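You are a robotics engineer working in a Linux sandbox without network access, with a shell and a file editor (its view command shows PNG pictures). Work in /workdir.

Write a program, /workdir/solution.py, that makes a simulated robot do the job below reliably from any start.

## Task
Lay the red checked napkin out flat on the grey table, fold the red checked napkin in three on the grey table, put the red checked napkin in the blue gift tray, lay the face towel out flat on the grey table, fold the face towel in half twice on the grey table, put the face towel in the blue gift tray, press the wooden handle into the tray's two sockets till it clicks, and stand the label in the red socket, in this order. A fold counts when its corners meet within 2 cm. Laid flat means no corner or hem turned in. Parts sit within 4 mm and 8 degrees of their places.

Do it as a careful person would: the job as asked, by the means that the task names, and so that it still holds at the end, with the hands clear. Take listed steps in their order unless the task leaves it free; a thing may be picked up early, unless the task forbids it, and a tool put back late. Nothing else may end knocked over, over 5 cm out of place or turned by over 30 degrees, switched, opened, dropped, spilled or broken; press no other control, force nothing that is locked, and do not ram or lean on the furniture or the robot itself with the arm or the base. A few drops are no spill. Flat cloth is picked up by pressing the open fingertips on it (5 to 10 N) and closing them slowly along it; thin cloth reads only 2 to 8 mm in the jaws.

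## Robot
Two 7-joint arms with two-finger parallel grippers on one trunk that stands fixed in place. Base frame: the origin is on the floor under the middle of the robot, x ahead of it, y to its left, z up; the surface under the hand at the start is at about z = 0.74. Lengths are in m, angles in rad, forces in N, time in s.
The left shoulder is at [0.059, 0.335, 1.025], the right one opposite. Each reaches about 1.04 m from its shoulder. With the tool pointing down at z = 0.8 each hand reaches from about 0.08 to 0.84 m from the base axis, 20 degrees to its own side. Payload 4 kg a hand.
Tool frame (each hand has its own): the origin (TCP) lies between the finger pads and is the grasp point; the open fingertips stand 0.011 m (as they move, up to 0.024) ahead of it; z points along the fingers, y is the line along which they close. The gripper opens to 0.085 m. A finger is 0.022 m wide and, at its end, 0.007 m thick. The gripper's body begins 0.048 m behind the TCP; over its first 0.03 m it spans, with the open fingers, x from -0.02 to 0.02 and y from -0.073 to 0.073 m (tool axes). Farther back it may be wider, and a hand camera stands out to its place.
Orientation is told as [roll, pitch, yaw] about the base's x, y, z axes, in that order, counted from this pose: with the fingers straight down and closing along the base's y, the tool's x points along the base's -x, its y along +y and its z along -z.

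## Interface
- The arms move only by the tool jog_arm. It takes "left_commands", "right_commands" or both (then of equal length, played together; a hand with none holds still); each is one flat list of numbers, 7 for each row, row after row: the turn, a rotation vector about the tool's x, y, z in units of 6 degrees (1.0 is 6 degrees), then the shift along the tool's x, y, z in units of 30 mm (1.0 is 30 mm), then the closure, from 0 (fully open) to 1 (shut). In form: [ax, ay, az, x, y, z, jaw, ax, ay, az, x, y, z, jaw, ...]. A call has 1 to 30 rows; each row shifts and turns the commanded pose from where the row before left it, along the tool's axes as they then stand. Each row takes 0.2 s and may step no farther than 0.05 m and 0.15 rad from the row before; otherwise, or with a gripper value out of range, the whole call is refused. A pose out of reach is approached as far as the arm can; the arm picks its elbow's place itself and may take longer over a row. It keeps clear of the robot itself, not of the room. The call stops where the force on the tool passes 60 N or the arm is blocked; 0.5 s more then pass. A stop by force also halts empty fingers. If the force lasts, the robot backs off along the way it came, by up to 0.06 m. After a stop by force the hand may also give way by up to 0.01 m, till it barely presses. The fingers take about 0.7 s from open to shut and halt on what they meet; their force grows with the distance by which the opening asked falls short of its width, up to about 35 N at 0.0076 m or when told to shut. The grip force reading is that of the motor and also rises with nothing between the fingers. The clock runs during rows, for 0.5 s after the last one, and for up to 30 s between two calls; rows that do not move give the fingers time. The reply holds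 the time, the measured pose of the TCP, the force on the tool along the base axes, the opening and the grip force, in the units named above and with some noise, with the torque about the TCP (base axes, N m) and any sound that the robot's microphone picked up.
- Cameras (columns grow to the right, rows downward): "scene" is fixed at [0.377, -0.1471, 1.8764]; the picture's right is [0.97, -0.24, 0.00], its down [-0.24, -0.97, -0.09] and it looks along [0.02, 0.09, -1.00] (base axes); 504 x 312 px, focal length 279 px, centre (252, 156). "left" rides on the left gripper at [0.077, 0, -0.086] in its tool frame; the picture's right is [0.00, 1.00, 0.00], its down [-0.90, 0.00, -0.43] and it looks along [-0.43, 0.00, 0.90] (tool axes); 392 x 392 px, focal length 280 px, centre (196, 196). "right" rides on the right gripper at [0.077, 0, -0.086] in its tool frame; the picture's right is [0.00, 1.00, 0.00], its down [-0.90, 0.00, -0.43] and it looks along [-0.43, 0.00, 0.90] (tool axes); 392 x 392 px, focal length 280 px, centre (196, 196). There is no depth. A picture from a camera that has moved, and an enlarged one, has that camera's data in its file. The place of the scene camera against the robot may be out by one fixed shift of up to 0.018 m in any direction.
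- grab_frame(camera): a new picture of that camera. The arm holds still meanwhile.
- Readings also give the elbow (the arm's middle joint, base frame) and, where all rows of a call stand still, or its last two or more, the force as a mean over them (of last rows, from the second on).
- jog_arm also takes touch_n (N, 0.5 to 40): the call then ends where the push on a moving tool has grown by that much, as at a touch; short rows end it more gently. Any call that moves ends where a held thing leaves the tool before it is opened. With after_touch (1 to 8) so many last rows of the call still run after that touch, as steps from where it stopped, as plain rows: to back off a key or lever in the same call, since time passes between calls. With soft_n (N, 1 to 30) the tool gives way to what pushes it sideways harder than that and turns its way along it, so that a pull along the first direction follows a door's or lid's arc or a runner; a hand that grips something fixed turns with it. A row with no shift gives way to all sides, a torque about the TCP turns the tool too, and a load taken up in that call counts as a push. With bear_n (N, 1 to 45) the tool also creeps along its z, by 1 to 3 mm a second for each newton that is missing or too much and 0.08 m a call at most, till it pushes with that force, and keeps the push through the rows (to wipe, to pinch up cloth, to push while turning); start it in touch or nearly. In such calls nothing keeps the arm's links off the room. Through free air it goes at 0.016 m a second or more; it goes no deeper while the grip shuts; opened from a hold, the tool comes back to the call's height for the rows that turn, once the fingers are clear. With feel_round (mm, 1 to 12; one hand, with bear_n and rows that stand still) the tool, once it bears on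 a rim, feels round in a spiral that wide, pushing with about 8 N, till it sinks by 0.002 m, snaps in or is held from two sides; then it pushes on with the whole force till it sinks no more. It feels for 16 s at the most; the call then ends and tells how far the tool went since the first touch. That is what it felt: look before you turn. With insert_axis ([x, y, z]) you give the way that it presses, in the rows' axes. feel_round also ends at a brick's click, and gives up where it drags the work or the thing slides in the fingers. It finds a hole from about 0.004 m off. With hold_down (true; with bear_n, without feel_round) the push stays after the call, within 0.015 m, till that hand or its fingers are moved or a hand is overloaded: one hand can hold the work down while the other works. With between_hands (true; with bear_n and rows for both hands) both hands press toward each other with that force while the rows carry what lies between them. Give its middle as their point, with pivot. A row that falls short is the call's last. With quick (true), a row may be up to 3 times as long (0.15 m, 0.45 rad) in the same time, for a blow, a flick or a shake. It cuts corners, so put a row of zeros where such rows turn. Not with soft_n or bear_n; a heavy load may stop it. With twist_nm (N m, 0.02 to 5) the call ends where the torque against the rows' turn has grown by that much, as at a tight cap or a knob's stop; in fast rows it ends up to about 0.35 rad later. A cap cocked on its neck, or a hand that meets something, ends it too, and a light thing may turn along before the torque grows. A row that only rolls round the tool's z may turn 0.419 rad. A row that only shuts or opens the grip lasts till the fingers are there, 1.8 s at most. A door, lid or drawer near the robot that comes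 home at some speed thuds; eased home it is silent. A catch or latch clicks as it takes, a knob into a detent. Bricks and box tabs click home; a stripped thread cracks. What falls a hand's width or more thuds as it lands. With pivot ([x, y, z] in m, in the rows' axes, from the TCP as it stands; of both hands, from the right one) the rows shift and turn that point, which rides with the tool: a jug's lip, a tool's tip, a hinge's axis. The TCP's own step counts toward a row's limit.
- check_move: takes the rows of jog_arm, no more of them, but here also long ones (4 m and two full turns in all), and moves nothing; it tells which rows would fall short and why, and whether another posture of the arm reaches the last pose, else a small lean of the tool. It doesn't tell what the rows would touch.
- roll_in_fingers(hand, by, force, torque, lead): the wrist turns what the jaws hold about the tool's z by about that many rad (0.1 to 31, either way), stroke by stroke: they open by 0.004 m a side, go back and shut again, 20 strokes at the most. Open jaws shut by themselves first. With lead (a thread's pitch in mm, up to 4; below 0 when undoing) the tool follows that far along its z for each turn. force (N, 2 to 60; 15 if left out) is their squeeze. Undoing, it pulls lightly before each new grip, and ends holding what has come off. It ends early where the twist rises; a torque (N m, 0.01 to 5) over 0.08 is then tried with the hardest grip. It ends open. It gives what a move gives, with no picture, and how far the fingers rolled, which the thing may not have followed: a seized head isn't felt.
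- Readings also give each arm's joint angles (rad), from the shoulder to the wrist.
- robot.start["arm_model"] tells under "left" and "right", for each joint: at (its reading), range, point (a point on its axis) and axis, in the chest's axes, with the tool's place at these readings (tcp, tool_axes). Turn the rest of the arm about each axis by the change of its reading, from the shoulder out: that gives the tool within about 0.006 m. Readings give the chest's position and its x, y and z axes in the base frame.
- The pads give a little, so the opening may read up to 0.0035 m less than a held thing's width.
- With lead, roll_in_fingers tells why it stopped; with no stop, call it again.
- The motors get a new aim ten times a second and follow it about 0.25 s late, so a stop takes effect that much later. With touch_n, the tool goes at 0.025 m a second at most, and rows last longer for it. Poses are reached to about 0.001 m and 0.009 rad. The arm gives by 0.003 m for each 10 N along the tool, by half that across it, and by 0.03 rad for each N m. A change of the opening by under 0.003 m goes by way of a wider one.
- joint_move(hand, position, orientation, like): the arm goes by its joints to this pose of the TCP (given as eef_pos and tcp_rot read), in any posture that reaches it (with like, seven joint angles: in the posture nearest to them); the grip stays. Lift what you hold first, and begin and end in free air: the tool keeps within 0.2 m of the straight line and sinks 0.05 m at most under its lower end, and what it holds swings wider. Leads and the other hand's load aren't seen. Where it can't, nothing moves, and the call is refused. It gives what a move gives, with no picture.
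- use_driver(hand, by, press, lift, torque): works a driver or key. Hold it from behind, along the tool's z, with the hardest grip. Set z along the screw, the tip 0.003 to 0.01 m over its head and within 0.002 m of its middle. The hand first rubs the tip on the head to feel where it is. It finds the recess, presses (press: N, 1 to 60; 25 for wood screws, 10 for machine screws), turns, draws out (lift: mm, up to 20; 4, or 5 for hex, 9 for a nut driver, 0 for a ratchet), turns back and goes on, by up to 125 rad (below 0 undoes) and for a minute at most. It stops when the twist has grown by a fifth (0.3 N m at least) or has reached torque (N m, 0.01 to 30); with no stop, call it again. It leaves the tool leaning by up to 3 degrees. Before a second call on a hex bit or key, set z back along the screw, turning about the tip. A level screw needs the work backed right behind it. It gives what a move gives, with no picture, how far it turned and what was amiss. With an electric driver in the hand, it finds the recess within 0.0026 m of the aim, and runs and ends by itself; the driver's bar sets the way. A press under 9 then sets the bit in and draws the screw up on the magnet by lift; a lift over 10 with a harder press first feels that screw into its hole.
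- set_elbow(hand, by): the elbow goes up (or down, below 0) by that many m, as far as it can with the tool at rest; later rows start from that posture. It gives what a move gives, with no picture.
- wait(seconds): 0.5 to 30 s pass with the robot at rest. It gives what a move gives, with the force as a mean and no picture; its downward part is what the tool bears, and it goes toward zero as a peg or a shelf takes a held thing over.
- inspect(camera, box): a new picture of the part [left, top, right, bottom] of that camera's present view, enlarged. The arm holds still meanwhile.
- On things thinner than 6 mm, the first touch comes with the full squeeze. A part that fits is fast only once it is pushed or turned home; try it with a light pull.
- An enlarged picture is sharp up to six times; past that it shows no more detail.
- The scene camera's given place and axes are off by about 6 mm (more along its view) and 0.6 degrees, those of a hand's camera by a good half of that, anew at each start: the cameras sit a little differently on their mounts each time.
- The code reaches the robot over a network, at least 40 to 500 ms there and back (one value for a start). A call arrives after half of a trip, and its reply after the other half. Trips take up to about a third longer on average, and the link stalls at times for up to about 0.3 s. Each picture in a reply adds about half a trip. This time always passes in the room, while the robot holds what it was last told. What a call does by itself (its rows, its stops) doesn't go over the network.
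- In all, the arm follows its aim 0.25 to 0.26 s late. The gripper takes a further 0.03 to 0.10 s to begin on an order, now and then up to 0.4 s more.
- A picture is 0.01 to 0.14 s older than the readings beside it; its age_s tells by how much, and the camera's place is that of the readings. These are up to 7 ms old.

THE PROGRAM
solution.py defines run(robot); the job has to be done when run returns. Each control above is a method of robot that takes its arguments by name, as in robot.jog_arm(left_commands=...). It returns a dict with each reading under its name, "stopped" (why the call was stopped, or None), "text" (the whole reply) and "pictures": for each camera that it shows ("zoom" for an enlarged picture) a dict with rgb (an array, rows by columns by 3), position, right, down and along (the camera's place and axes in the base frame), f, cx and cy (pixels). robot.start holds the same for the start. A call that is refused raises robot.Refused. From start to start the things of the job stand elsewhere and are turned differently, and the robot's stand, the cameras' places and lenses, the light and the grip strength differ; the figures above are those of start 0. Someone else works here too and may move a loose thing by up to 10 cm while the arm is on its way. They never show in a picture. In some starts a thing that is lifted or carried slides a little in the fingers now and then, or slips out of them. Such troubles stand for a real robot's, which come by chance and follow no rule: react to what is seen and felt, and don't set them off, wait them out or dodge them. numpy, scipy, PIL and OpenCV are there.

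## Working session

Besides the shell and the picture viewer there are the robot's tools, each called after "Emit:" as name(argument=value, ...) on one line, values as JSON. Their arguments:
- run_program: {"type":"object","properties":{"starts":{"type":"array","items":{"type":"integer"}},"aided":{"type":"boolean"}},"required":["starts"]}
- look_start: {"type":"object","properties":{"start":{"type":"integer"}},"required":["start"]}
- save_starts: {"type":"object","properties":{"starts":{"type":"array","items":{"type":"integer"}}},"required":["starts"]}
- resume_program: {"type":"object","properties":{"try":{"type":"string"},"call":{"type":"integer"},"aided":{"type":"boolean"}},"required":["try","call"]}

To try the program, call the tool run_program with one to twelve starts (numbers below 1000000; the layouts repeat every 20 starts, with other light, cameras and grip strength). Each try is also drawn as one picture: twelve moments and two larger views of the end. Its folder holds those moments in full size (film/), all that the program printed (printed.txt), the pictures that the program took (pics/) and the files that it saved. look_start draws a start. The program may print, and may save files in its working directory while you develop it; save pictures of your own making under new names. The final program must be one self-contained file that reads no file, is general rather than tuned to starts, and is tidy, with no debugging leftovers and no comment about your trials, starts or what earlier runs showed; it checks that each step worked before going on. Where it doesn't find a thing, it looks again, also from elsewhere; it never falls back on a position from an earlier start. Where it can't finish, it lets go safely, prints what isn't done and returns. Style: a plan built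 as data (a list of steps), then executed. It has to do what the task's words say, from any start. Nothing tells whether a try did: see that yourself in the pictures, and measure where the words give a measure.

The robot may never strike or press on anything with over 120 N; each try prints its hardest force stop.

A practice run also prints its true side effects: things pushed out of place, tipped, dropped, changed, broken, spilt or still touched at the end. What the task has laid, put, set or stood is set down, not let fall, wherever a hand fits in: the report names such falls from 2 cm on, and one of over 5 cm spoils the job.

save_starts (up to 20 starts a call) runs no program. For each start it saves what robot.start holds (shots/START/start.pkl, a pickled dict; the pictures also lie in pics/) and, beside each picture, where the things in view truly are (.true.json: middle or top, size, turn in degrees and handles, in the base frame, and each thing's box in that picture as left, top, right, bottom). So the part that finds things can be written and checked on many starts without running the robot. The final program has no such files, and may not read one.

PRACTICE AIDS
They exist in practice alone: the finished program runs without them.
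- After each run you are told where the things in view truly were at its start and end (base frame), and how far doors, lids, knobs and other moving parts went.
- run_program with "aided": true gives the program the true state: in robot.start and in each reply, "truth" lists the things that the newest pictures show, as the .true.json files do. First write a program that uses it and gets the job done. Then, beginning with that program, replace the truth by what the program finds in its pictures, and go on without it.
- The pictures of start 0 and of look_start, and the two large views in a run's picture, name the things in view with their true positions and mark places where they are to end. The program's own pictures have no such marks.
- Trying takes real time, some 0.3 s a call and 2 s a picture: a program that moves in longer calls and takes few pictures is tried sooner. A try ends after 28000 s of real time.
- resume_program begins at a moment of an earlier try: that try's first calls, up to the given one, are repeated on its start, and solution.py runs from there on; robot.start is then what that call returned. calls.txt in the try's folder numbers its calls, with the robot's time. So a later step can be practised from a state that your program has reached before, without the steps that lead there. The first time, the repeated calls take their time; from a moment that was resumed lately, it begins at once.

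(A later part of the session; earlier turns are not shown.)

```bash
cd /workdir && cat src/30_outline.py src/40_room.py src/45_worker.py
```

```text
# ------------------------------------------------------------ cloth outlines

Bite = namedtuple("Bite", "at inward")        # a point of the rim, and the way into the cloth


def grown(mask, radius):
    return cv2.distanceTransform((~mask).astype(np.uint8), cv2.DIST_L2, 5) * CELL <= radius


def closed(mask, radius):
    return ~grown(~grown(mask, radius), radius)


def opened(mask, radius):
    return grown(~grown(~mask, radius), radius)


def largest(mask, weight=None):
    """The connected patch that holds the most of `weight`."""
    count, labels = cv2.connectedComponents(mask.astype(np.uint8))
    sums = np.bincount(labels[mask if weight is None else mask & weight], minlength=max(count, 2))
    return labels == 1 + np.argmax(sums[1:])


def mat_colours(m):
    green = (m.red < -0.07) & (m.yellow > 0.04)
    blue = (m.red < -0.12) & (m.yellow < -0.15)
    return opened(green & m.seen, 0.002), opened(blue & m.seen, 0.002)


def brighter_than_table(m, away):
    """How much lighter each cell is than the bare table round about it; `away` are the cells that may be table."""
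    bare = (away & m.seen & (np.abs(m.red) < 0.04) & (np.abs(m.yellow) < 0.04)).astype(np.float32)
    return m.light - cv2.blur(m.light * bare, (61, 61)) / (cv2.blur(bare, (61, 61)) + 1e-4)


def napkin_mask(m):
    red = opened(m.seen & (m.red > 0.16) & (m.yellow < np.minimum(0.26, m.red * 0.8)) & (m.yellow > -0.1) & (m.light > -1.6), 0.0015)
    body = largest(closed(red, 0.009))
    green, blue = mat_colours(m)
    bright = np.clip(brighter_than_table(m, ~grown(body, 0.008)), 0, 0.3)
    cream = (m.red + m.yellow + 0.4 * bright > 0.105) & (m.yellow < m.red + 0.4 * bright - 0.01) & (m.yellow < 0.26)
    cream &= grown(body, 0.017) & ~grown(green | blue, 0.012) & m.seen & (m.yellow > 0)
    return ndimage.binary_fill_holes(largest(opened(closed(body | cream, 0.002), 0.002), body))


def towel_mask(m):
    yellow = m.seen & (m.yellow > 0.42) & (m.red > -0.02) & (m.light > -1.6)
    body = largest(opened(yellow & (m.red < 0.38 * m.yellow), 0.009))
    return ndimage.binary_fill_holes(largest(opened(grown(body, 0.006) & yellow, 0.0015), body))


class Corner:
    """A point of an outline, with the straight stretches that leave it."""

    def __init__(self, ring, index):
        self.ways, self.runs = [], []
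        middles = []
        for step in (1, -1):
            side = np.roll(ring, -index, axis=0)[::step] if step > 0 else np.roll(ring[::-1], index + 1, axis=0)
            run = straight_run(side[:len(ring) // 2])
            near = side[4:max(min(run, 40), 14)]
            way = np.linalg.svd(near - near.mean(0))[2][0]
            self.ways.append(way * np.sign(way @ (near[-1] - side[0])))
            self.runs.append(side[:run + 1].copy())
            middles.append(near.mean(0))
        self.angle = float(np.arccos(np.clip(self.ways[0] @ self.ways[1], -1, 1)))
        self.inward = unit(left_of(self.ways[0]) - left_of(self.ways[1]) + self.ways[0] + self.ways[1])
        self.at = ring[index]
        along = np.linalg.lstsq(np.column_stack([self.ways[0], -self.ways[1]]), middles[1] - middles[0], rcond=None)[0]
        crossing = middles[0] + along[0] * self.ways[0]
        self.blunt = float(np.linalg.norm(crossing - self.at))
        if self.blunt < 0.006:
            self.at = crossing
        self.lengths = [float(np.linalg.norm(run[-1] - self.at)) for run in self.runs]
        self.squareness = float(np.exp(-((self.angle - QUARTER) / 0.33) ** 2 - (self.blunt / 0.009) ** 2)
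                                * min(1.0, min(self.lengths) / 0.04))


def straight_run(points):
    """How many of these points follow the first one in a nearly straight line."""
    best = 10
    for end in range(12, len(points), 2):
        chord = points[end] - points[0]
        off = np.abs((points[:end] - points[0]) @ left_of(unit(chord))).max()
        if off < 0.003 + 0.028 * np.linalg.norm(chord):
            best = end
        elif off > 0.016:
            break
    reach = (points[:best + 1] - points[0]) @ unit(points[max(best - 12, 6)] - points[0])
    bends = np.diff(reach[::3]) < 0.0018
    late = np.flatnonzero(bends[-5:])
    return best if not len(late) or best < 20 else 3 * (len(bends) - 5 + late[0])


class Outline:
    """The rim of a cloth seen from above: a ring of points one millimetre apart, running anticlockwise."""

    def __init__(self, m, mask):
        self.map, self.mask = m, mask
        self.area = mask.sum() * CELL ** 2
        contour = max(cv2.findContours(mask.astype(np.uint8), cv2.RETR_EXTERNAL, cv2.CHAIN_APPROX_NONE)[0], key=len)
        ring = ndimage.gaussian_filter1d(m.place(contour[:, 0, ::-1]), 1.2, axis=0, mode="wrap")
        if np.sum(ring[:, 0] * np.roll(ring[:, 1], -1) - ring[:, 1] * np.roll(ring[:, 0], -1)) < 0:
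            ring = ring[::-1]
        loop = np.vstack([ring, ring[:1]])
        arc = np.r_[0, np.cumsum(np.linalg.norm(np.diff(loop, axis=0), axis=1))]
        self.ring = np.column_stack([np.interp(np.arange(0, arc[-1], 0.001), arc, c) for c in loop.T])
        self.middle = m.place(np.argwhere(mask).mean(0))
        self.whole = not (grown(mask, 0.004) & ~m.seen).any() and not (mask[[0, -1]].any() or mask[:, [0, -1]].any())
        turn = (self.turning(9) + self.turning(20)) / 2
        peaks = np.flatnonzero((turn == ndimage.maximum_filter1d(turn, 31, mode="wrap")) & (turn > 0.6))
        self.corners = [Corner(self.ring, i) for i in peaks]

    def along_checks(self, start, way, length, inward):
        """From 0 to 1: how well the check pattern beside this stretch of the rim runs along with it."""
        along, across = np.meshgrid(np.arange(0.004, length - 0.003, 0.001), np.arange(0.003, 0.024, 0.001))
        cells = self.map.cell(start + along[..., None] * way + across[..., None] * inward)
        red = ndimage.gaussian_filter(ndimage.map_coordinates(self.map.red, np.moveaxis(cells, -1, 0), order=1), 0.5)
        slope = np.gradient(red, axis=1) + 1j * np.gradient(red, axis=0)
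        fit = (np.abs(slope) ** 2 * np.cos(4 * np.angle(slope))).sum() / ((np.abs(slope) ** 2).sum() + 1e-9)
        return float(np.clip((fit - 0.08) / 0.25, 0.05, 1))

    def turning(self, span):
        back, on = self.ring - np.roll(self.ring, span, axis=0), np.roll(self.ring, -span, axis=0) - self.ring
        return np.arctan2(back[:, 0] * on[:, 1] - back[:, 1] * on[:, 0], (back * on).sum(1))

    def edges(self):
        """The four sides of the rectangle that fits the outline best, anticlockwise."""
        box = cv2.boxPoints(cv2.minAreaRect((self.ring * 1000).astype(np.float32))).astype(float) / 1000
        if left_of(box[1] - box[0]) @ (box[2] - box[1]) < 0:
            box = box[::-1]
        lines = []
        for a, b in zip(box, np.roll(box, -1, axis=0)):
            way, length = unit(b - a), np.linalg.norm(b - a)
            along, depth = (self.ring - a) @ way, (self.ring - a) @ left_of(way)
            inner = (along > 0.12 * length) & (along < 0.88 * length)
            near = inner & (depth < np.median(depth[inner]))
            slope, offset = 0.0, np.median(depth[near])
            for reach in (0.012, 0.006, 0.003):
                fits = near & (np.abs(depth - offset - slope * along) < reach)
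                if fits.sum() > 20:
                    slope, offset = np.polyfit(along[fits], depth[fits], 1)
            lines.append((a + offset * left_of(way), unit(way + np.clip(slope, -0.3, 0.3) * left_of(way))))
        corners = [p + u * np.linalg.solve(np.column_stack([u, -v]), q - p)[0] for (p, u), (q, v) in zip(lines, lines[-1:] + lines)]
        return [Edge(a, b, self.ring) for a, b in zip(corners, corners[1:] + corners)]

    def edge(self, outward):
        return min(self.edges(), key=lambda e: e.inward @ outward)


class Edge:
    """A side of a cloth that lies as a rectangle; `fault` tells how far the rim strays from it."""

    def __init__(self, a, b, ring):
        self.ends, self.middle = (a, b), (a + b) / 2
        self.length, self.way = float(np.linalg.norm(b - a)), unit(b - a)
        self.inward = left_of(self.way)
        points = np.linspace(a, b, 60)
        self.fault = float(np.linalg.norm(points[:, None] - ring, axis=-1).min(1).max())

    def bites(self, inset):
        return [Bite(self.ends[0] + self.way * inset, self.inward), Bite(self.ends[1] - self.way * inset, self.inward)]


# ------------------------------------------------------- things on the table

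class Block:
    """An upright box on the table; its length runs along `angle`."""

    def __init__(self, middle, angle, length, width, top):
        self.middle, self.angle = np.array(middle[:2], float), angle
        self.length, self.width, self.top = length, width, top

    def local(self, xy):
        return (np.asarray(xy) - self.middle) @ np.array([heading(self.angle), heading(self.angle + QUARTER)]).T

    def at(self, along, across=0.0):
        return self.middle + along * heading(self.angle) + across * heading(self.angle + QUARTER)

    def distance(self, points):
        beyond = np.c_[np.abs(self.local(points[:, :2])) - [self.length / 2, self.width / 2], points[:, 2] - self.top]
        return np.linalg.norm(np.maximum(beyond, 0), axis=1)


def hand_spheres(p, opening):
    """Balls (middle, radius) that together cover the gripper, its camera and the wrist."""
    balls = [(0, 0, z, 0.046) for z in (-0.11, -0.15, -0.19, -0.23, -0.27)] + [(0.085, 0, -0.1, 0.03), (0.05, 0, -0.11, 0.025)]
    for side in (1, -1):
        balls += [(0, side * (opening / 2 + 0.002), 0.008, 0.012), (0, side * (opening / 2 + 0.008), -0.015, 0.015),
                  (0, side * (opening / 2 + 0.014), -0.04, 0.02), (0, side * 0.045, -0.068, 0.028)]
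    balls = np.array(balls)
    return p[:3] + balls[:, :3] @ axes_of(p).T, balls[:, 3]


def clearance(p, opening, blocks):
    middles, radii = hand_spheres(p, opening)
    return min([(block.distance(middles) - radii).min() for block in blocks], default=1.0)


def hands_apart(p, q, opening):
    (middles_p, radii), (middles_q, _) = hand_spheres(p, opening), hand_spheres(q, opening)
    return (np.linalg.norm(middles_p[:, None] - middles_q, axis=-1) - radii[:, None] - radii).min()


# ------------------------------------------------------------ hands and eyes

CARRY_Z = 0.96


def fingertips_at(xy, z, yaw, pitch=0.0, roll=0.0, opening=0.0):
    """The tool pose that puts the middle between the fingertips over this point, and their lowest edge at z."""
    p = pose(xy, z, yaw, pitch, roll)
    axes = axes_of(p)
    p[:3] -= axes[:, 2] * tip_reach(opening)
    p[2] += 0.006 * abs(axes[2, 0]) + (opening / 2 + 0.005) * abs(axes[2, 1])
    return p


def tips_of(p, opening=0.0):
    return p[:3] + axes_of(p)[:, 2] * tip_reach(opening)


def camera_over(xy, z, yaw=0.0, pitch=0.0, roll=0.0):
    """The tool pose at this height whose camera has this spot of the table in the clear middle of its picture."""
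    p = pose(xy, z, yaw, pitch, roll)
    eye, ray = axes_of(p) @ [0.077, 0, -0.086], axes_of(p) @ [-0.24, 0, 0.97]
    return shifted(p, *-(eye + ray * (TABLE_Z - z - eye[2]) / ray[2])[:2])


def other(hand):
    return HANDS[1 - HANDS.index(hand)]


class Worker:
    """The robot with its calibrated cameras, and what it knows of the things that stand on the table."""

    def __init__(self, robot):
        self.arms = Arms(robot)
        self.robot = robot
        self.mount = {h: np.zeros(6) for h in HANDS}
        self.blocks = {}

    def picture(self, hand, box=None):
        arms = self.arms
        if box is None:
            picture = arms.note(self.robot.grab_frame(camera=hand))["pictures"][hand]
        else:
            picture = arms.note(self.robot.inspect(camera=hand, box=[int(v) for v in box]))["pictures"]["zoom"]
        view = View(picture).remounted(self.mount[hand])
        view.blank_fingers(arms.measured(hand), arms.opening(hand))
        keep_view(view, arms.reading)
        return view

    def parked(self, hand):
        return pose((0.42, 0.40), 1.08, 0.8, 0.1) if hand == "left" else pose((0.42, -0.45), 1.08, -0.8, 0.1)

    def go(self, paths, gaps=None):
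        """Moves these hands through their way points, while the other hand makes room."""
        paths = {h: np.atleast_2d(p) for h, p in paths.items()}
        count = len(next(iter(paths.values())))
        return self.arms.move({h: paths.get(h, [self.parked(h)] * count) for h in HANDS}, gaps)

    def calibrate(self, hand):
        side, views = SIDE[hand], []
        middle = np.array([0.46, 0.13 + 0.06 * side])
        for dx, dy, z, yaw, pitch in ((0, -0.12, 1.05, 0.1, 0), (0, 0.1, 1.03, 0.1, 0), (0, 0, 0.96, 0.1, -0.3), (0.1, 0, 1.0, 1.57, 0.5),
                                      (-0.08, 0, 1.0, 1.57, 0.5), (0, 0, 0.96, 3.14, 0.6), (0, 0.1, 1.03, 3.14, 0), (0, -0.12, 1.05, 3.14, 0)):
            self.go({hand: camera_over(middle + [dx, dy], z, yaw * side, pitch)})
            self.robot.wait(seconds=0.5)
            views.append(self.picture(hand))
        error = mount_error(views)
        if error is not None:
            self.mount[hand] += error
```

```bash
cd /workdir && cat src/50_cloth.py src/52_spread.py src/54_fold.py
```

```text
# ------------------------------------------------------------ cloth handling

Pinch = namedtuple("Pinch", "gap margin force tilt")      # margin: from the rim to the outer finger's pad
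Cloth = namedtuple("Cloth", "name side thickness pinch mask checked")
Grip = namedtuple("Grip", "poses bites pinch")

NAPKIN = Cloth("red checked napkin", 0.263, 0.002, Pinch(0.024, 0.009, 7, 0), napkin_mask, True)
TOWEL = Cloth("face towel", 0.277, 0.004, Pinch(0.03, 0.009, 7, 0), towel_mask, False)
PRESS = Pinch(0.012, 0.012, 4, 0)
AHEAD, LEFT = np.array([1.0, 0.0]), np.array([0.0, 1.0])
V = dict(press=1, shake=0, follow=1, steps=4)


def lean_for(spacing):
    """How far two hands that stand this far apart lean outward, so that their cameras clear each other."""
    return float(np.clip(np.arccos(np.clip((spacing / 2 - 0.01) / 0.13, -1, 1)) - 0.725, 0.0, 0.62))


def side_by_side(middle, z, turn, spacing, twists=(0, 0)):
    """Poses for two hands that lean away from each other; their fingers close along `turn`."""
    poses = {}
    for hand, twist in zip(HANDS, twists):
        lean = lean_for(spacing)
        pitch, roll = np.arctan(np.tan(lean) * np.cos(twist)), np.arcsin(np.sin(lean) * np.sin(twist))
        poses[hand] = fingertips_at(middle + SIDE[hand] * spacing / 2 * heading(turn + QUARTER), z,
                                    turn + SIDE[hand] * QUARTER + twist, pitch, roll)
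    return poses


def spot_of(bite, pinch):
    return bite.at + bite.inward * (pinch.gap / 2 + pinch.margin)


class ClothWork:
    """Finding, pinching, lifting and laying one cloth."""

    def __init__(self, worker, cloth):
        self.worker, self.arms, self.cloth = worker, worker.arms, cloth
        self.lane = -0.125                    # y of the middle of the free stretch of table
        self.at = None
        self.layers = 1

    def outline_in(self, view, low, high):
        m = Map(view, TABLE_Z + self.cloth.thickness * self.layers, (max(low[0], 0.22), min(high[0], 0.86)), (low[1], high[1]))
        mask = self.cloth.mask(m)
        return Outline(m, mask) if mask.sum() * CELL ** 2 > 0.004 else None

    def look(self):
        worker = self.worker
        hand = "left" if self.at[1] > 0.04 else "right"
        for z in (1.1, 1.16, 1.2):
            worker.go({hand: camera_over(self.at, z)}, {h: FULL_OPENING for h in HANDS})
            view = worker.picture(hand)
            outline = self.outline_in(view, self.at - 0.36, self.at + 0.36)
            if outline is None:
                continue
            self.at = outline.middle
            if outline.whole or z == 1.2:
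                pixels = view.project(np.c_[outline.ring, np.full(len(outline.ring), outline.map.z)])
                low, high = pixels.min(0) - 22, pixels.max(0) + 22
                half = min((high - low).max() / 2, 196)
                middle = np.clip((low + high) / 2, half, 392 - half)
                view = worker.picture(hand, [*(middle - half), *(middle + half)])
                outline = self.outline_in(view, outline.ring.min(0) - 0.045, outline.ring.max(0) + 0.045) or outline
                log('area', outline.area, 'len', np.array([e.length for e in outline.edges()]), 'fault', np.array([e.fault for e in outline.edges()]), 'mid', outline.middle, outline.whole)
                return outline
        raise StepFailed("the %s is nowhere to be seen" % self.cloth.name)

    # Choosing how the hands stand.

    def pinch_poses(self, hand, bite, yaw, pinch):
        """The poses with this yaw, upright ones first, in which the hand can pinch the rim here."""
        reach, spot = self.arms.reach[hand], spot_of(bite, pinch)
        if spot[0] - pinch.gap / 2 < TABLE_X[0] + 0.008:
            return []
        z = TABLE_Z + self.cloth.thickness * (0 if pinch.tilt else self.layers)
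        roll = pinch.tilt * np.sign(heading(yaw + QUARTER) @ bite.inward)
        poses = [fingertips_at(spot, z, yaw, pitch, roll, pinch.gap) for pitch in (0, 0.15, -0.15, 0.3, -0.3, 0.45, -0.45, 0.6, -0.6)]
        return [p for p in poses if reach.can_wind(p) and max(reach.shortfall(p), reach.shortfall(shifted(p, dz=0.05))) <= 0
                and clearance(p, pinch.gap, self.worker.blocks.values()) > 0.004]

    def all_pinch_poses(self, hand, bite, pinch):
        yaws = [nearest_turn(bearing(bite.inward) + way * QUARTER, SIDE[hand] * 2.2) for way in (1, -1)]
        return [p for yaw in yaws for p in self.pinch_poses(hand, bite, yaw, pinch)]

    def one_hand_grip(self, bite, pinch, hands=HANDS):
        """The easiest hand and pose to pinch the rim here with fingers that close across it, or None."""
        options = [(3 * abs(p[4]) + 0.15 * abs(p[3]) - SIDE[h] * (p[1] + 0.1) * 3, Grip({h: p}, {h: bite}, pinch))
                   for h in hands for p in self.all_pinch_poses(h, bite, pinch)]
        return min(options, key=lambda o: o[0])[1] if options else None

    def steady_grip(self, bites, pinch, travel):
        """The easiest poses for two hands to pinch the rim at these places and go this far without turning, or None."""
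        options = []
        for order in (bites, bites[::-1]):
            across = order[0].at - order[1].at
            if abs(nearest_turn(bearing(across) - QUARTER, 0)) > 1.95:
                continue
            choices = [[p for p in self.all_pinch_poses(h, b, pinch) if self.arms.reach[h].can_wind(shifted(p, *travel))]
                       for h, b in zip(HANDS, order)]
            for p, q in itertools.product(*choices):
                short = sum(max(0, self.arms.reach[h].shortfall(shifted(r, *travel, 0.03))) for h, r in zip(HANDS, (p, q)))
                cost = abs(p[4]) + abs(q[4]) + 0.12 * (abs(p[3]) + abs(q[3])) + 8 * short + 0.2 * unit(across)[0]
                options.append((cost, Grip(dict(left=p, right=q), dict(zip(HANDS, order)), pinch)))
        return next((g for _, g in sorted(options, key=lambda o: o[0]) if hands_apart(*g.poses.values(), pinch.gap) > 0.015), None)

    def lifting_grip(self, bites, pinch):
        """The easiest poses for two hands to pinch the rim at these places and bring it side by side, or None."""
        options = []
        for order, way in itertools.product((bites, bites[::-1]), (1, -1)):
            turn = nearest_turn(bearing(spot_of(order[0], pinch) - spot_of(order[1], pinch)) - QUARTER, 0)
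            askew = [nearest_turn(bearing(-way * b.inward) - turn, 0) for b in order]
            if abs(turn) > 1.95:
                continue
            choices = [self.pinch_poses(h, b, turn + SIDE[h] * QUARTER + a, pinch) for h, b, a in zip(HANDS, order, askew)]
            for p, q in sorted(itertools.product(*choices), key=lambda pq: pq[0][4] ** 2 + pq[1][4] ** 2):
                if hands_apart(p, q, pinch.gap) > 0.015:
                    cost = abs(p[4]) + abs(q[4]) + 0.3 * abs(turn) + np.abs(askew).sum()
                    options.append((cost, Grip(dict(left=p, right=q), dict(zip(HANDS, order)), pinch)))
                    break
        return min(options, key=lambda o: o[0])[1] if options else None

    # Taking hold and letting go.

    def holding(self, hand):
        return self.arms.gap[hand] < 0.001 and self.arms.opening(hand) > 0.0006

    def holders(self):
        return [h for h in HANDS if self.holding(h)]

    def press_on(self, poses, pinch):
        """Sets the open fingertips down from just above and presses them on the cloth."""
        self.arms.move({h: shifted(p, dz=-0.002) for h, p in poses.items()}, speed=0.02, touch_n=4)
        self.arms.hold({h: pinch.gap for h in poses}, 3, bear_n=pinch.force)
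        state(self.arms, 'touch', list(poses))

    def come_over(self, grip):
        self.worker.go({h: [shifted(p, dz=max(CARRY_Z - p[2], 0.1)), shifted(p, dz=0.012)] for h, p in grip.poses.items()},
                       {h: grip.pinch.gap for h in grip.poses})

    def take(self, grip, tries=3):
        """Pinches the rim, the inner fingers standing still, and tells whether every hand holds it."""
        arms, pinch, poses = self.arms, grip.pinch, grip.poses
        self.come_over(grip)
        for attempt in range(tries):
            log('pinch', tuple(pinch), V['steps'], V['follow'], attempt)
            self.press_on(poses, pinch)
            shares = np.r_[np.linspace(0, 1, V['steps'] + 1)[1:]]
            arms.play({h: [shifted(arms.aim[h], *(grip.bites[h].inward * pinch.gap / 2 * s * V['follow'])) for s in shares] for h in poses},
                      {h: pinch.gap * (1 - shares) for h in poses}, bear_n=pinch.force)
            state(arms, 'shut', list(poses))
            arms.move({h: shifted(arms.aim[h], *(grip.bites[h].inward * 0.003), 0.012) for h in poses}, speed=0.04)
            state(arms, 'lifted', list(poses))
            poses = {h: shifted(p, *(grip.bites[h].inward * 0.007)) for h, p in poses.items() if not self.holding(h)}
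            if not poses or attempt == tries - 1:
                break
            pinch = pinch._replace(gap=pinch.gap + 0.004)
            arms.move({h: shifted(p, dz=0.012) for h, p in poses.items()}, {h: pinch.gap for h in poses})
        return not poses

    def let_go(self, hands):
        """Opens the fingers, rises and opens them fully, so that nothing clings to them."""
        arms = self.arms
        arms.hold({h: max(0.04, arms.gap[h]) for h in hands})
        arms.move({h: shifted(arms.aim[h], dz=max(0.0, 0.93 - arms.aim[h][2])) for h in hands})
        arms.hold({h: FULL_OPENING for h in hands})

    def press_open(self, hands, gap):
        """Undoes the pinch: the fingertips press on the cloth again and spread it."""
        self.arms.hold({h: 0 for h in hands}, 3, bear_n=3)
        self.arms.hold({h: np.linspace(0, gap, 4)[1:] for h in hands}, 3)
        self.arms.move({h: shifted(self.arms.aim[h], dz=0.02) for h in hands})
        self.let_go(hands)


class Spreading(ClothWork):
    """Turns a heap into a flat square, by taking it up at the best corners and hems that show and drawing it out."""

    def shake(self, hands, way):
        if V['shake']:
            self.arms.play({h: [shifted(self.arms.aim[h], *(way * d)) for d in (0.05, -0.05, 0.05, -0.05, 0.05, 0, 0, 0)] for h in hands}, quick=True)

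    def lay_by_tip(self, hand, yaw):
        """Lets the cloth hang from this hand, shakes it out and draws it along the table."""
        arms, x, y = self.arms, 0.46, self.lane - 0.125
        here = arms.aim[hand]
        length = self.cloth.side * 1.41 - 0.025
        start = fingertips_at((x, y), TABLE_Z + length + 0.025, yaw)
        arms.move({hand: [shifted(here, dz=np.clip(start[2] - here[2], 0, 0.15)),
                          np.r_[here[:2] * 0.7 + start[:2] * 0.3, start[2], here[3] * 0.7 + yaw * 0.3, 0, 0], start]}, speed=0.18)
        state(arms, 'hang', [hand])
        if self.holding(hand):
            self.shake([hand], np.array([0.6, 0.8]))
        if self.holding(hand):
            arms.move({hand: [fingertips_at((x, y + length * np.sin(t)), TABLE_Z + 0.014 + (length + 0.01) * (1 - t / QUARTER), yaw)
                              for t in np.linspace(0, QUARTER, 6)[1:]]}, speed=0.14)
        self.at = np.array([x, self.lane + 0.05])
        self.let_go([hand])
        return -LEFT

    def carry(self, stations, **options):
        poses = [side_by_side(np.array(s[0]), *s[1:]) for s in stations]
        return self.arms.move({h: [p[h] for p in poses] for h in HANDS}, **options)

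    def lay_by_hem(self, grip, whole_hem):
        """Lifts the cloth by two points of its rim, pulls it taut and draws it out over the table."""
        arms, side = self.arms, self.cloth.side
        left, right = (tips_of(arms.aim[h])[:2] for h in HANDS)
        middle, spacing = (left + right) / 2, np.linalg.norm(left - right)
        turn = nearest_turn(bearing(left - right) - QUARTER, 0)
        twists = np.array([arms.aim[h][3] - turn - SIDE[h] * QUARTER for h in HANDS])
        way = -np.sign(heading(turn + twists[0]) @ grip.bites["left"].inward)
        centre, top = np.array([0.49, self.lane]), TABLE_Z + side + 0.06
        self.carry([(middle + (centre - middle) * t * t, TABLE_Z + 0.1 + (top - TABLE_Z - 0.1) * min(1, 1.5 * t),
                     turn * (1 - t), spacing, twists * (1 - t)) for t in np.linspace(0, 1, 7)], speed=0.18)
        if not whole_hem and len(self.holders()) == 2:
            self.carry([(centre, top, 0, s) for s in np.linspace(spacing, side * 1.08, 5)[1:]], speed=0.025, touch_n=3)
            log('stretched', spacing, np.linalg.norm(tips_of(arms.measured("left")) - tips_of(arms.measured("right"))))
            spacing = max(spacing, np.linalg.norm(tips_of(arms.measured("left")) - tips_of(arms.measured("right"))) - 0.008)
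            if spacing > side * 1.02:
                arms.hold({"right": 0.06})
            else:
                self.carry([(centre, top, 0, spacing)])
                self.shake(HANDS, AHEAD)
        state(arms, 'hang')
        start, end = (0.34, 0.65) if way > 0 else (0.68, 0.36 if whole_hem else 0.385)
        if len(self.holders()) == 2:
            path = [(start + (end - start) * np.sin(t), 0.02 + (side - 0.01) * (1 - t / QUARTER)) for t in np.linspace(0, QUARTER, 6)]
            path = [(start, top - TABLE_Z)] + path + [(end, self.cloth.thickness + 0.005)]
            self.carry([((x, self.lane), TABLE_Z + z, 0, spacing) for x, z in path], speed=0.13)
            state(arms, 'down')
        held = self.holders()
        if len(held) == 1 and arms.aim[held[0]][2] > TABLE_Z + 0.06:
            arms.move({other(held[0]): self.worker.parked(other(held[0]))}, {other(held[0]): FULL_OPENING})
            return self.lay_by_tip(held[0], 0.0)
        self.at = np.array([0.5, self.lane])
        if len(held) == 2 and V['press']:
            self.press_open(HANDS, grip.pinch.gap)
        else:
            self.let_go(HANDS)
        return -way * AHEAD

    def choices(self, outline, trail):
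        """Ways to take the cloth up, the best first: (worth, bites, whether they hold a whole hem)."""
        side = self.cloth.side

        def hem(corner, k, length):
            inward = left_of(corner.ways[k]) * (1, -1)[k]
            return outline.along_checks(corner.at, corner.ways[k], max(length, 0.02), inward) if self.cloth.checked else 0.85

        corners, found, trust = outline.corners, [], {}
        spread = np.clip((outline.area / side ** 2 - 0.3) / 0.15, 0, 1)
        for c in corners:
            lag = 0.1 if trail is None else (outline.ring @ trail).max() - c.at @ trail
            trust[c] = c.squareness * np.sqrt(hem(c, 0, min(c.lengths[0], 0.045)) * hem(c, 1, min(c.lengths[1], 0.045)))
            trust[c] = max(trust[c], 0.45) if lag < 0.01 else max(0.85 * trust[c], 0.1)
            sticks_out = (outline.middle - c.at) @ c.inward / side
            worth = 0.1 * trust[c] + 0.04 * sticks_out + 0.1 * max(0, 1 - lag / 0.05)
            found.append((worth * (1 - 0.8 * spread), [Bite(c.at, c.inward)], False))
        for c in corners:
            for k, (run, length) in enumerate(zip(c.runs, c.lengths)):
                if 0.11 < length < side + 0.02:
                    way = unit(run[-1] - c.at)
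                    inward = left_of(way) * (1, -1)[k]
                    partner = max([trust[d] for d in corners if np.linalg.norm(d.at - run[-1]) < 0.02], default=0)
                    share = min(length / side, 1)
                    worth = np.sqrt(trust[c] * hem(c, k, length)) * (0.1 + 0.6 * share + 0.5 * partner * share ** 4)
                    found.append((worth, [Bite(c.at + way * d, inward) for d in (0.015, length - 0.015)], share > 0.96))
        for c, d in itertools.combinations(corners, 2):
            span = np.linalg.norm(c.at - d.at) / side
            if 0.42 < span < 1.03:
                found.append(((0.3 + 0.4 * span) * trust[c] * trust[d], [Bite(c.at, c.inward), Bite(d.at, d.inward)], False))
        return sorted((f for f in found if len(f[1]) == 1 or outline.area > 0.28 * side ** 2), key=lambda f: -f[0])

    def take_up_and_lay(self, outline, trail):
        """One round of unfolding. Tells on which side the cloth then trails."""
        pinch = V['pinch']() if 'pinch' in V else self.cloth.pinch
        for worth, bites, whole_hem in self.choices(outline, trail):
            grip = self.lifting_grip(bites, pinch) if len(bites) == 2 else self.one_hand_grip(bites[0], pinch)
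            if grip is None:
                continue
            log('choice', worth, [np.round(b.at, 3).tolist() for b in bites], whole_hem)
            draw(outline, [b.at + b.inward * d for b in bites for d in (0, 0.02)], 'o')
            if not self.take(grip):
                self.let_go(grip.poses)
                return trail
            if len(bites) == 2:
                return self.lay_by_hem(grip, whole_hem)
            (hand, p), = grip.poses.items()
            return self.lay_by_tip(hand, 0.0 if heading(p[3] + QUARTER) @ bites[0].inward < 0 else SIDE[hand] * np.pi)
        raise StepFailed("no hand can reach the rim of the " + self.cloth.name)

    def slide(self, edge, travel):
        """Draws the cloth over the table with fingertips pressed on one hem, which pulls out pleats and tucks."""
        arms, grip = self.arms, self.steady_grip(edge.bites(0.025), PRESS, travel)
        if grip is None:
            return
        self.come_over(grip)
        self.press_on(grip.poses, PRESS)
        arms.move({h: shifted(arms.aim[h], *(travel + 0.004 * unit(b.at - edge.middle))) for h, b in grip.bites.items()},
                  speed=0.05, bear_n=PRESS.force)
        state(arms, 'slid')
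        arms.move({h: shifted(arms.aim[h], dz=0.12) for h in HANDS})
        self.at = self.at + travel

    def is_flat(self, outline):
        side = self.cloth.side
        return outline.area > 0.97 * side ** 2 and all(abs(e.length - side) < 0.01 and e.fault < 0.008 for e in outline.edges())

    def spread(self, rounds=9):
        trail, just_laid = None, False
        for _ in range(rounds):
            outline = self.look()
            if self.is_flat(outline):
                draw(outline, [], 'o')
                return outline
            if just_laid and abs(trail[0]) > 0.5 and outline.area > 0.88 * self.cloth.side ** 2:
                edge = outline.edge(trail)
                draw(outline, [edge.middle], 'o')
                self.slide(edge, np.array([0.5 + 0.185 * trail[0] - edge.middle[0], 0]))
                just_laid = False
            else:
                trail = self.take_up_and_lay(outline, trail)
                just_laid = trail is not None
        raise StepFailed("the %s does not come to lie flat" % self.cloth.name)


class Folding(Spreading):
    """Folds a flat cloth and brings it into the tray."""

    def fold_over(self, edge, reach, pinch, mode):
        """Carries this edge over the cloth and lays it down `reach` from where it was."""
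        arms, inward = self.arms, edge.inward
        radius = reach / 2 - pinch.margin - pinch.gap
        grip = self.steady_grip(edge.bites(0.014), pinch, inward * 2 * radius)
        log('fold', edge.ends, reach, mode, grip and np.round(list(grip.poses.values()), 2).tolist())
        if grip is None:
            return False
        if not self.take(grip):
            self.press_open(HANDS, pinch.gap)
            return False
        level = TABLE_Z + self.cloth.thickness * (self.layers + mode.get('adds', 1))
        paths = {}
        for hand, p in grip.poses.items():
            crease, back = grip.bites[hand].at + inward * (reach / 2 - mode.get('short', 0.002)), -np.sign(heading(p[3] + QUARTER) @ inward)
            paths[hand] = [fingertips_at(crease - inward * radius * np.cos(t), level + max(mode.get('z', 0.004), 0.7 * radius * np.sin(t)),
                                         p[3], p[4], back * mode.get('tilt', 0) * t / np.pi) for t in np.linspace(0, np.pi, 9)[1:]]
        arms.move(paths, speed=0.08)
        state(arms, 'down')
        arms.hold({h: mode.get('open', 0.05) for h in HANDS})
        if mode.get('sweep'):
            arms.move({h: shifted(arms.aim[h], *(inward * mode['sweep'])) for h in HANDS}, speed=0.05)
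        arms.move({h: shifted(arms.aim[h], dz=0.12) for h in HANDS})
        self.layers += mode.get('adds', 1)
        return True
```

```bash
cd /workdir && cat src/90_dev.py body.py build.sh mock.py summ.py dv.py grid.py
```

```text
# ---- development helpers
import pickle, time
_T0 = time.time()
def log(*a):
    with open('log.txt', 'a') as f:
        print('%5.0f' % (time.time() - _T0), *[np.round(x, 4).tolist() if isinstance(x, (np.ndarray, float)) else x for x in a], file=f)
def state(A, tag='', hands=HANDS):
    r = A.reading
    for h in hands:
        e = A.measured(h) - A.aim[h]
        log(tag, h, 't', r['time'], 'p', np.round(A.measured(h), 3), 'err', np.round(e * 1000, 1), 'F', r[h + '_ft_force'], 'open', r[h + '_opening'], 'q', np.round(r[h + '_joint angles'], 1), (r['stopped'] or '')[:40], ' '.join(l[:200] for l in r['text'].split('\n') if 'out of reach' in l and l.startswith(h)))
def truth(r, name):
    t = r.get('truth') or []
    if isinstance(t, dict): t = t['things']
    return [x for x in t if x['name'] == name]
def snap(A, cam, name=None, box=None):
    r = A.note(A.robot.grab_frame(camera=cam) if box is None else A.robot.inspect(camera=cam, box=box))
    p = r['pictures'][cam if box is None else 'zoom']
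    if name: pickle.dump((p, {k: v for k, v in r.items() if k != 'pictures'}), open(name + '.pkl', 'wb'))
    return p
LAYOUTS={0: [0.485, 0.245, 1.071, 0.433, -0.154, 1.101], 1: [0.44, 0.134, 1.06, 0.422, -0.183, 1.065], 2: [0.439, 0.138, 1.091, 0.48, -0.256, 1.003], 3: [0.517, 0.169, 1.043, 0.438, -0.141, 1.051], 4: [0.485, 0.246, 1.078, 0.5, -0.212, 1.016], 5: [0.437, 0.143, 1.089, 0.508, -0.193, 1.023], 6: [0.439, 0.137, 1.061, 0.417, -0.194, 1.072], 7: [0.407, 0.213, 1.084, 0.509, -0.19, 1.044], 8: [0.486, 0.243, 1.037, 0.498, -0.218, 1.026], 9: [0.51, 0.185, 1.012, 0.409, -0.21, 1.083], 10: [0.43, 0.163, 1.068, 0.429, -0.166, 1.098], 11: [0.498, 0.218, 1.06, 0.481, -0.253, 1.054], 12: [0.499, 0.214, 0.995, 0.478, -0.259, 1.062], 13: [0.411, 0.207, 1.095, 0.478, -0.259, 1.012], 14: [0.482, 0.252, 0.995, 0.49, -0.236, 1.042], 15: [0.509, 0.19, 1.032, 0.477, -0.261, 1.008], 16: [0.483, 0.25, 1.05, 0.416, -0.195, 1.099], 17: [0.518, 0.164, 1.019, 0.42, -0.187, 1.096], 18: [0.505, 0.201, 1.028, 0.506, -0.198, 1.006], 19: [0.419, 0.189, 1.071, 0.429, -0.167, 1.071]}
def which(robot):
    v=np.array(robot.start['left_eef_pos']+robot.start['right_eef_pos'])
    return min(LAYOUTS,key=lambda i:np.linalg.norm(v-LAYOUTS[i]))
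_N = [0]
def keep_view(view, reading):
    _N[0] += 1
    import copy
    v = dict(view.__dict__); v['rgb'] = v['rgb'].astype(np.uint8)
    pickle.dump((v, {k: x for k, x in reading.items() if k != 'pictures'}), open('v%03d.pkl' % _N[0], 'wb'))
def load_view(f):
    v, r = pickle.load(open(f, 'rb')); o = View.__new__(View); o.__dict__.update(v); o.rgb = o.rgb.astype(np.float32); return o, r
def draw(o, extra=(), name=None):
    m = o.map; im = np.clip(m.rgb, 0, 255).astype(np.uint8).copy()
    c = lambda p: tuple(int(round(v)) for v in m.cell(p)[::-1])
    for p in o.ring[::4]: cv2.circle(im, c(p), 0, (0, 0, 0))
    for k in o.corners:
        col = (0, 160, 0) if k.squareness > 0.5 else (255, 0, 255)
        if k.squareness > 0.3:
            for r in k.runs: cv2.line(im, c(k.at), c(r[-1]), (0, 0, 255), 1)
        cv2.circle(im, c(k.at), 4, col, 1); cv2.putText(im, '%d' % (k.squareness * 100), c(k.at - k.inward * 0.014 + [0.004, -0.008]), 0, 0.4, col, 1)
    for p in extra: cv2.circle(im, c(p), 3, (0, 255, 255), -1)
    if name: cv2.imwrite('%s_%03d.png' % (name, _N[0]), im[..., ::-1])
    return im

def cached_calibration(W):
    import os
    C = pickle.load(open('/workdir/calib.pkl', 'rb')) if os.path.exists('/workdir/calib.pkl') else {}
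    for k, (p, e) in C.items():
        if np.allclose(p, W.robot.start['pictures']['scene']['position'], atol=2e-4):
            W.mount = dict(left=e[0], right=e[1]); log('cached', k); return
    for h in HANDS: W.calibrate(h)
def guarded(f):
    def run(robot):
        try: f(robot)
        except Exception:
            import traceback; t = traceback.format_exc(); log(t); print('CRASH', t.strip().split('\n')[-1][:100])
    return run
def variant():
    import fcntl, json
    with open('/workdir/queue.txt', 'r+') as f:
        fcntl.flock(f, fcntl.LOCK_EX); ls = f.read().strip().split('\n'); f.seek(0); f.truncate(); f.write('\n'.join(ls[1:] or ls))
    v = eval('dict(%s)' % ls[0]); log('variant', v); V.update(v); return v
def resumed(robot, k):
    log('keys', list(robot.start))
    s0 = pickle.load(open('/workdir/shots/%d/start.pkl' % (k % 20), 'rb'))
    for key in s0:
        if key not in robot.start: robot.start[key] = s0[key]
    W = Worker(robot); e = pickle.load(open('/workdir/calib.pkl', 'rb'))[k][1]; W.mount = dict(left=e[0], right=e[1])
    W.blocks = {'t': Block((0.492, -0.415), 0, 0.37, 0.246, 0.797), 'h': Block((0.76, -0.11), QUARTER, 0.313, 0.05, 0.89)}
    return W
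def set_blocks(W,r):
    for t in r['truth']['things'] if isinstance(r['truth'],dict) else r['truth']:
        if t['name'] in ('trimmings holder','tray handle','label','gift tray','woven caddy'):
            W.blocks[t['name']]=Block(t['centre'],np.radians(t['yaw']),t['size'][0],t['size'][1],t['foot_top_z'][1])
def push_holder(W):
    A=W.arms
    H=truth(W.robot.start,'trimmings holder')[0]; c=np.array(H['centre'][:2]); a=np.radians(H['yaw'])+QUARTER
    goal=np.array([0.765,-0.11])
    at=lambda c,a,back,z=0.747: fingertips_at(c-heading(a)*(0.031+back),z,a,-0.5,0,FULL_OPENING)
    W.go({'right':[at(c,a,0.02,0.98),at(c,a,0.02)]})
    goal[1]=c[1]+np.clip(goal[1]-c[1],-0.3*(goal[0]-c[0]),0.3*(goal[0]-c[0]))
    A.move({'right':[at(c,a,0),at(goal,0,0)]},speed=0.06,spin=0.2); state(A,'pushed',['right'])
    A.move({'right':[at(goal,0,0.03),at(goal,0,0.08,0.95)]})
    W.blocks['woven caddy']=Block((0.84,0.39),QUARTER,0.22,0.12,0.85); set_blocks(W,W.robot.start)
    W.blocks['trimmings holder']=Block(goal,QUARTER,0.313,0.05,0.765); W.blocks['tray handle']=Block(goal,QUARTER,0.313,0.014,0.892); W.blocks.pop('label')
TESTS=[Pinch(0.035,0.01,7,0),Pinch(0.05,0.012,10,0),Pinch(0.045,-0.006,8,0),Pinch(0.045,-0.006,8,0.13),Pinch(0.045,-0.006,16,0.13),Pinch(0.04,0.01,20,0)]
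def probe(F,bite,pinch,hand):
    g=F.one_hand_grip(bite,pinch,[hand]); log('probe',tuple(pinch),V['follow'],g is not None)
    if g is None: return
    F.take(g,1); F.arms.move({hand:shifted(F.arms.aim[hand],dz=0.015)}); state(F.arms,'probed',[hand])
    o=other(hand); F.arms.move({o:camera_over(bite.at,0.9,SIDE[o]*QUARTER,0.7)}); F.worker.picture(o,[116,60,276,220])
    F.arms.move({hand:shifted(F.arms.aim[hand],*(-bite.inward*(0.003+pinch.gap/2*V['follow'])),-0.022),o:shifted(F.arms.aim[o],dz=0.15)},speed=0.12); F.press_open([hand],pinch.gap)
def seen(F):
    o=F.look(); draw(o,[],'o'); return o
@guarded
def run(robot):
    W=Worker(robot); A=W.arms; k=which(robot); rng=np.random.default_rng(k)
    cached_calibration(W); push_holder(W)
    towel=k<6; F=Folding(W,TOWEL if towel else NAPKIN); F.at=np.array((0.62,0.22) if towel else (0.42,0.22))
    V['shake']=0 if towel else k%2
    def pinch():
        V['steps']=int(rng.choice([3,6])); V['follow']=int(rng.choice([0,1]))
        return Pinch(float(rng.choice([0.021,0.027])),float(rng.choice([0.007,0.011])),float(rng.choice([6,10])),0)
    if not towel: V['pinch']=pinch
    try: o=F.spread(7 if towel else 10)
    except StepFailed:
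        o=seen(F)
        if o.area<0.92*F.cloth.side**2: return log('gave up')
    V['steps']=4; V['follow']=1
    modes=[dict(),dict(open=0.02,sweep=0.045),dict(tilt=0.6),dict(z=0.015,open=0.06),dict(tilt=0.6,open=0.02,sweep=0.04)]
    c=F.cloth
    if towel:
        F.fold_over(o.edge(AHEAD),c.side,c.pinch,modes[k%5]); o=seen(F)
        e=o.edge(-AHEAD)
        for i,t in enumerate((0.085,0,-0.085)):
            V['follow']=(k//3+i)%2
            probe(F,Bite(e.middle+LEFT*t,e.inward),TESTS[(k+2*i+(k>2))%6],'left' if t>=0 else 'right')
        o=seen(F); V['follow']=1
        F.fold_over(o.edge(LEFT),c.side,TESTS[k],dict(modes[k%5],adds=2)); o=seen(F)
    else:
        F.fold_over(o.edge(AHEAD),c.side*2/3,c.pinch,modes[k%5]); o=seen(F); F.layers=1
        F.fold_over(o.edge(-AHEAD),c.side*2/3,c.pinch,dict(modes[(k+2)%5],adds=2)); o=seen(F)
            e=o.edge(LEFT*s); probe(F,Bite(e.middle,e.inward),TESTS[(k+3*i)%6],'left' if s>0 else 'right')
        seen(F)
#!/bin/bash
# usage: build.sh body.py  -> solution.py and sol.py
cat src/[1-8]*.py src/90_dev.py > sol.py
[ -n "$1" ] && cat sol.py $1 > solution.py
python3 -m py_compile sol.py solution.py
"""Dry run: replays kinematics only, with stored pictures, to catch coding errors."""
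import sys,pickle,numpy as np,os,glob,runpy,json
from scipy.spatial.transform import Rotation as R
class Refused(Exception): pass
D=np.diag([-1.,1,-1])
class Mock:
    Refused=Refused
    def __init__(s,k,views):
        s.start=pickle.load(open(f'/workdir/shots/{k}/start.pkl','rb')); s.r={a:b for a,b in s.start.items() if a!='pictures'}
        T=json.load(open(glob.glob(f'/workdir/shots/{k}/pics/*scene.true.json')[0])); s.start['truth']=s.r['truth']=T
        s.views=views; s.n=0; s.k=0
    def rep(s,**k): return dict(s.r,stopped=None,text='',pictures={},**k)
    def jog_arm(s,**k):
        for h in ('left','right'):
            if h+'_commands' not in k: continue
            rows=np.reshape(k[h+'_commands'],(-1,7)); assert 0<len(rows)<=30
            p=np.array(s.r[h+'_eef_pos']); M=R.from_euler('xyz',s.r[h+'_tcp_rot']).as_matrix()@D; q=3 if k.get('quick') else 1
            for r in rows:
                assert np.linalg.norm(r[3:6])*.03<=.05*q and np.linalg.norm(r[:3])*.10472<=.15*q and 0<=r[6]<=1,(h,r)
                p=p+M@r[3:6]*.03; M=M@R.from_rotvec(r[:3]*.10472).as_matrix()
            s.r[h+'_eef_pos']=p.tolist(); s.r[h+'_tcp_rot']=R.from_matrix(M@D).as_euler('xyz').tolist(); s.r[h+'_opening']=max(0.002,0.0853*(1-r[6]))
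        return s.rep()
    def wait(s,**k): return s.rep()
    def grab_frame(s,camera):
        r=s.rep()
        if camera=='scene': r['pictures']={'scene':s.start['pictures']['scene']}; return r
        s.k+=1; r['pictures']={camera:s.pic()}; return r
    def pic(s):
        v=pickle.load(open(s.views[s.k%len(s.views)],'rb'))[0]
        return dict(rgb=v['rgb'],position=v['eye'],right=v['axes'][:,0],down=v['axes'][:,1],along=v['axes'][:,2],f=v['f'],cx=v['centre'][0]+.5,cy=v['centre'][1]+.5)
    def inspect(s,camera,box):
        r=s.rep(); r['pictures']={'zoom':s.pic()}; return r
views=[os.path.abspath(f) for f in sys.argv[2:]]
os.makedirs('/tmp/mock',exist_ok=True); os.chdir('/tmp/mock'); [os.remove(f) for f in glob.glob('*')]
runpy.run_path('/workdir/solution.py')['run'](Mock(int(sys.argv[1]),views))
import sys,re,glob
for d in sorted(glob.glob(f'runs/{sys.argv[1]}_start*'),key=lambda d:int(d.split('start')[1])):
    if sys.argv[2:] and d.split('start')[1] not in sys.argv[2:]: continue
    out=[]
    for l in open(d+'/log.txt'):
        m=re.match(r'\s*\d+ (lifted|hang|down|probed) (l|r).*open ([0-9.]*)',l)
        if m:
            if m[1] in('lifted','probed') or float(m[3])<0.0007: out.append(m[1][0].replace('l','')+m[2]+'%.0f'%(float(m[3])*1e4))
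        elif 'STOP' in l: out.append('SLIP' if 'held thing' in l else 'REACH' if 'out of reach' in l else 'STOP')
        elif ' area ' in l: out.append('A%.0f |'%(float(l.split()[2])*1e4))
        elif ' slid l' in l: out.append('slide')
        elif l[6:].startswith('fold'): out.append('FOLD')
        elif l[6:].startswith('probe '): out.append(l[12:].strip().replace(' ',''))
        elif l[6:].startswith('#'): out.append(l[6:].strip())
    print(d.split('start')[1],' '.join(out))
import sys,glob,pickle,numpy as np,cv2
from PIL import Image, ImageDraw
def load(f): return pickle.load(open(f,'rb'))
def sheet(ims,out='tmp/m.png',cols=6,size=None,labels=None):
    ims=[Image.fromarray(np.asarray(i).astype(np.uint8)).convert('RGB') for i in ims]
    if size: ims=[im.resize((size,int(im.height*size/im.width)),Image.LANCZOS) for im in ims]
    w=max(i.width for i in ims);h=max(i.height for i in ims); cols=min(cols,len(ims))
    W=Image.new('RGB',(w*cols,h*((len(ims)+cols-1)//cols)))
    for k,im in enumerate(ims):
        W.paste(im,((k%cols)*w,(k//cols)*h))
        if labels:
            d=ImageDraw.Draw(W); d.rectangle([(k%cols)*w,(k//cols)*h,(k%cols)*w+6*len(labels[k])+4,(k//cols)*h+12],fill=(0,0,0)); d.text(((k%cols)*w+2,(k//cols)*h),labels[k],fill=(255,255,255))
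    W.save(out)
def lab(f): return f.split('/')[-2].split('start')[-1]+'/'+f.split('/')[-1][:-4]
if __name__=='__main__':
    fs=sys.argv[3:]
    sheet([load(f)[0]['rgb'] if f.endswith('pkl') else np.array(Image.open(f).convert('RGB')) for f in fs],cols=int(sys.argv[1]),size=int(sys.argv[2]),labels=[lab(f.replace('/pics','')) for f in fs])
import glob,sys,numpy as np
from PIL import Image
from dv import sheet
ims=[];labs=[]; cols=int(sys.argv[2]); size=int(sys.argv[3])
for k in sys.argv[4:]:
    fs=sorted(glob.glob(f'runs/{sys.argv[1]}_start{k}/o_*.png'))[-cols:]
    for f in fs+[None]*(cols-len(fs)):
        W=Image.new('RGB',(390,390))
        if f: W.paste(Image.open(f),(0,0))
        ims.append(np.array(W)); labs.append(f'{k} '+f[-7:-4] if f else '')
sheet(ims,'tmp/m.png',cols,size,labs)
```

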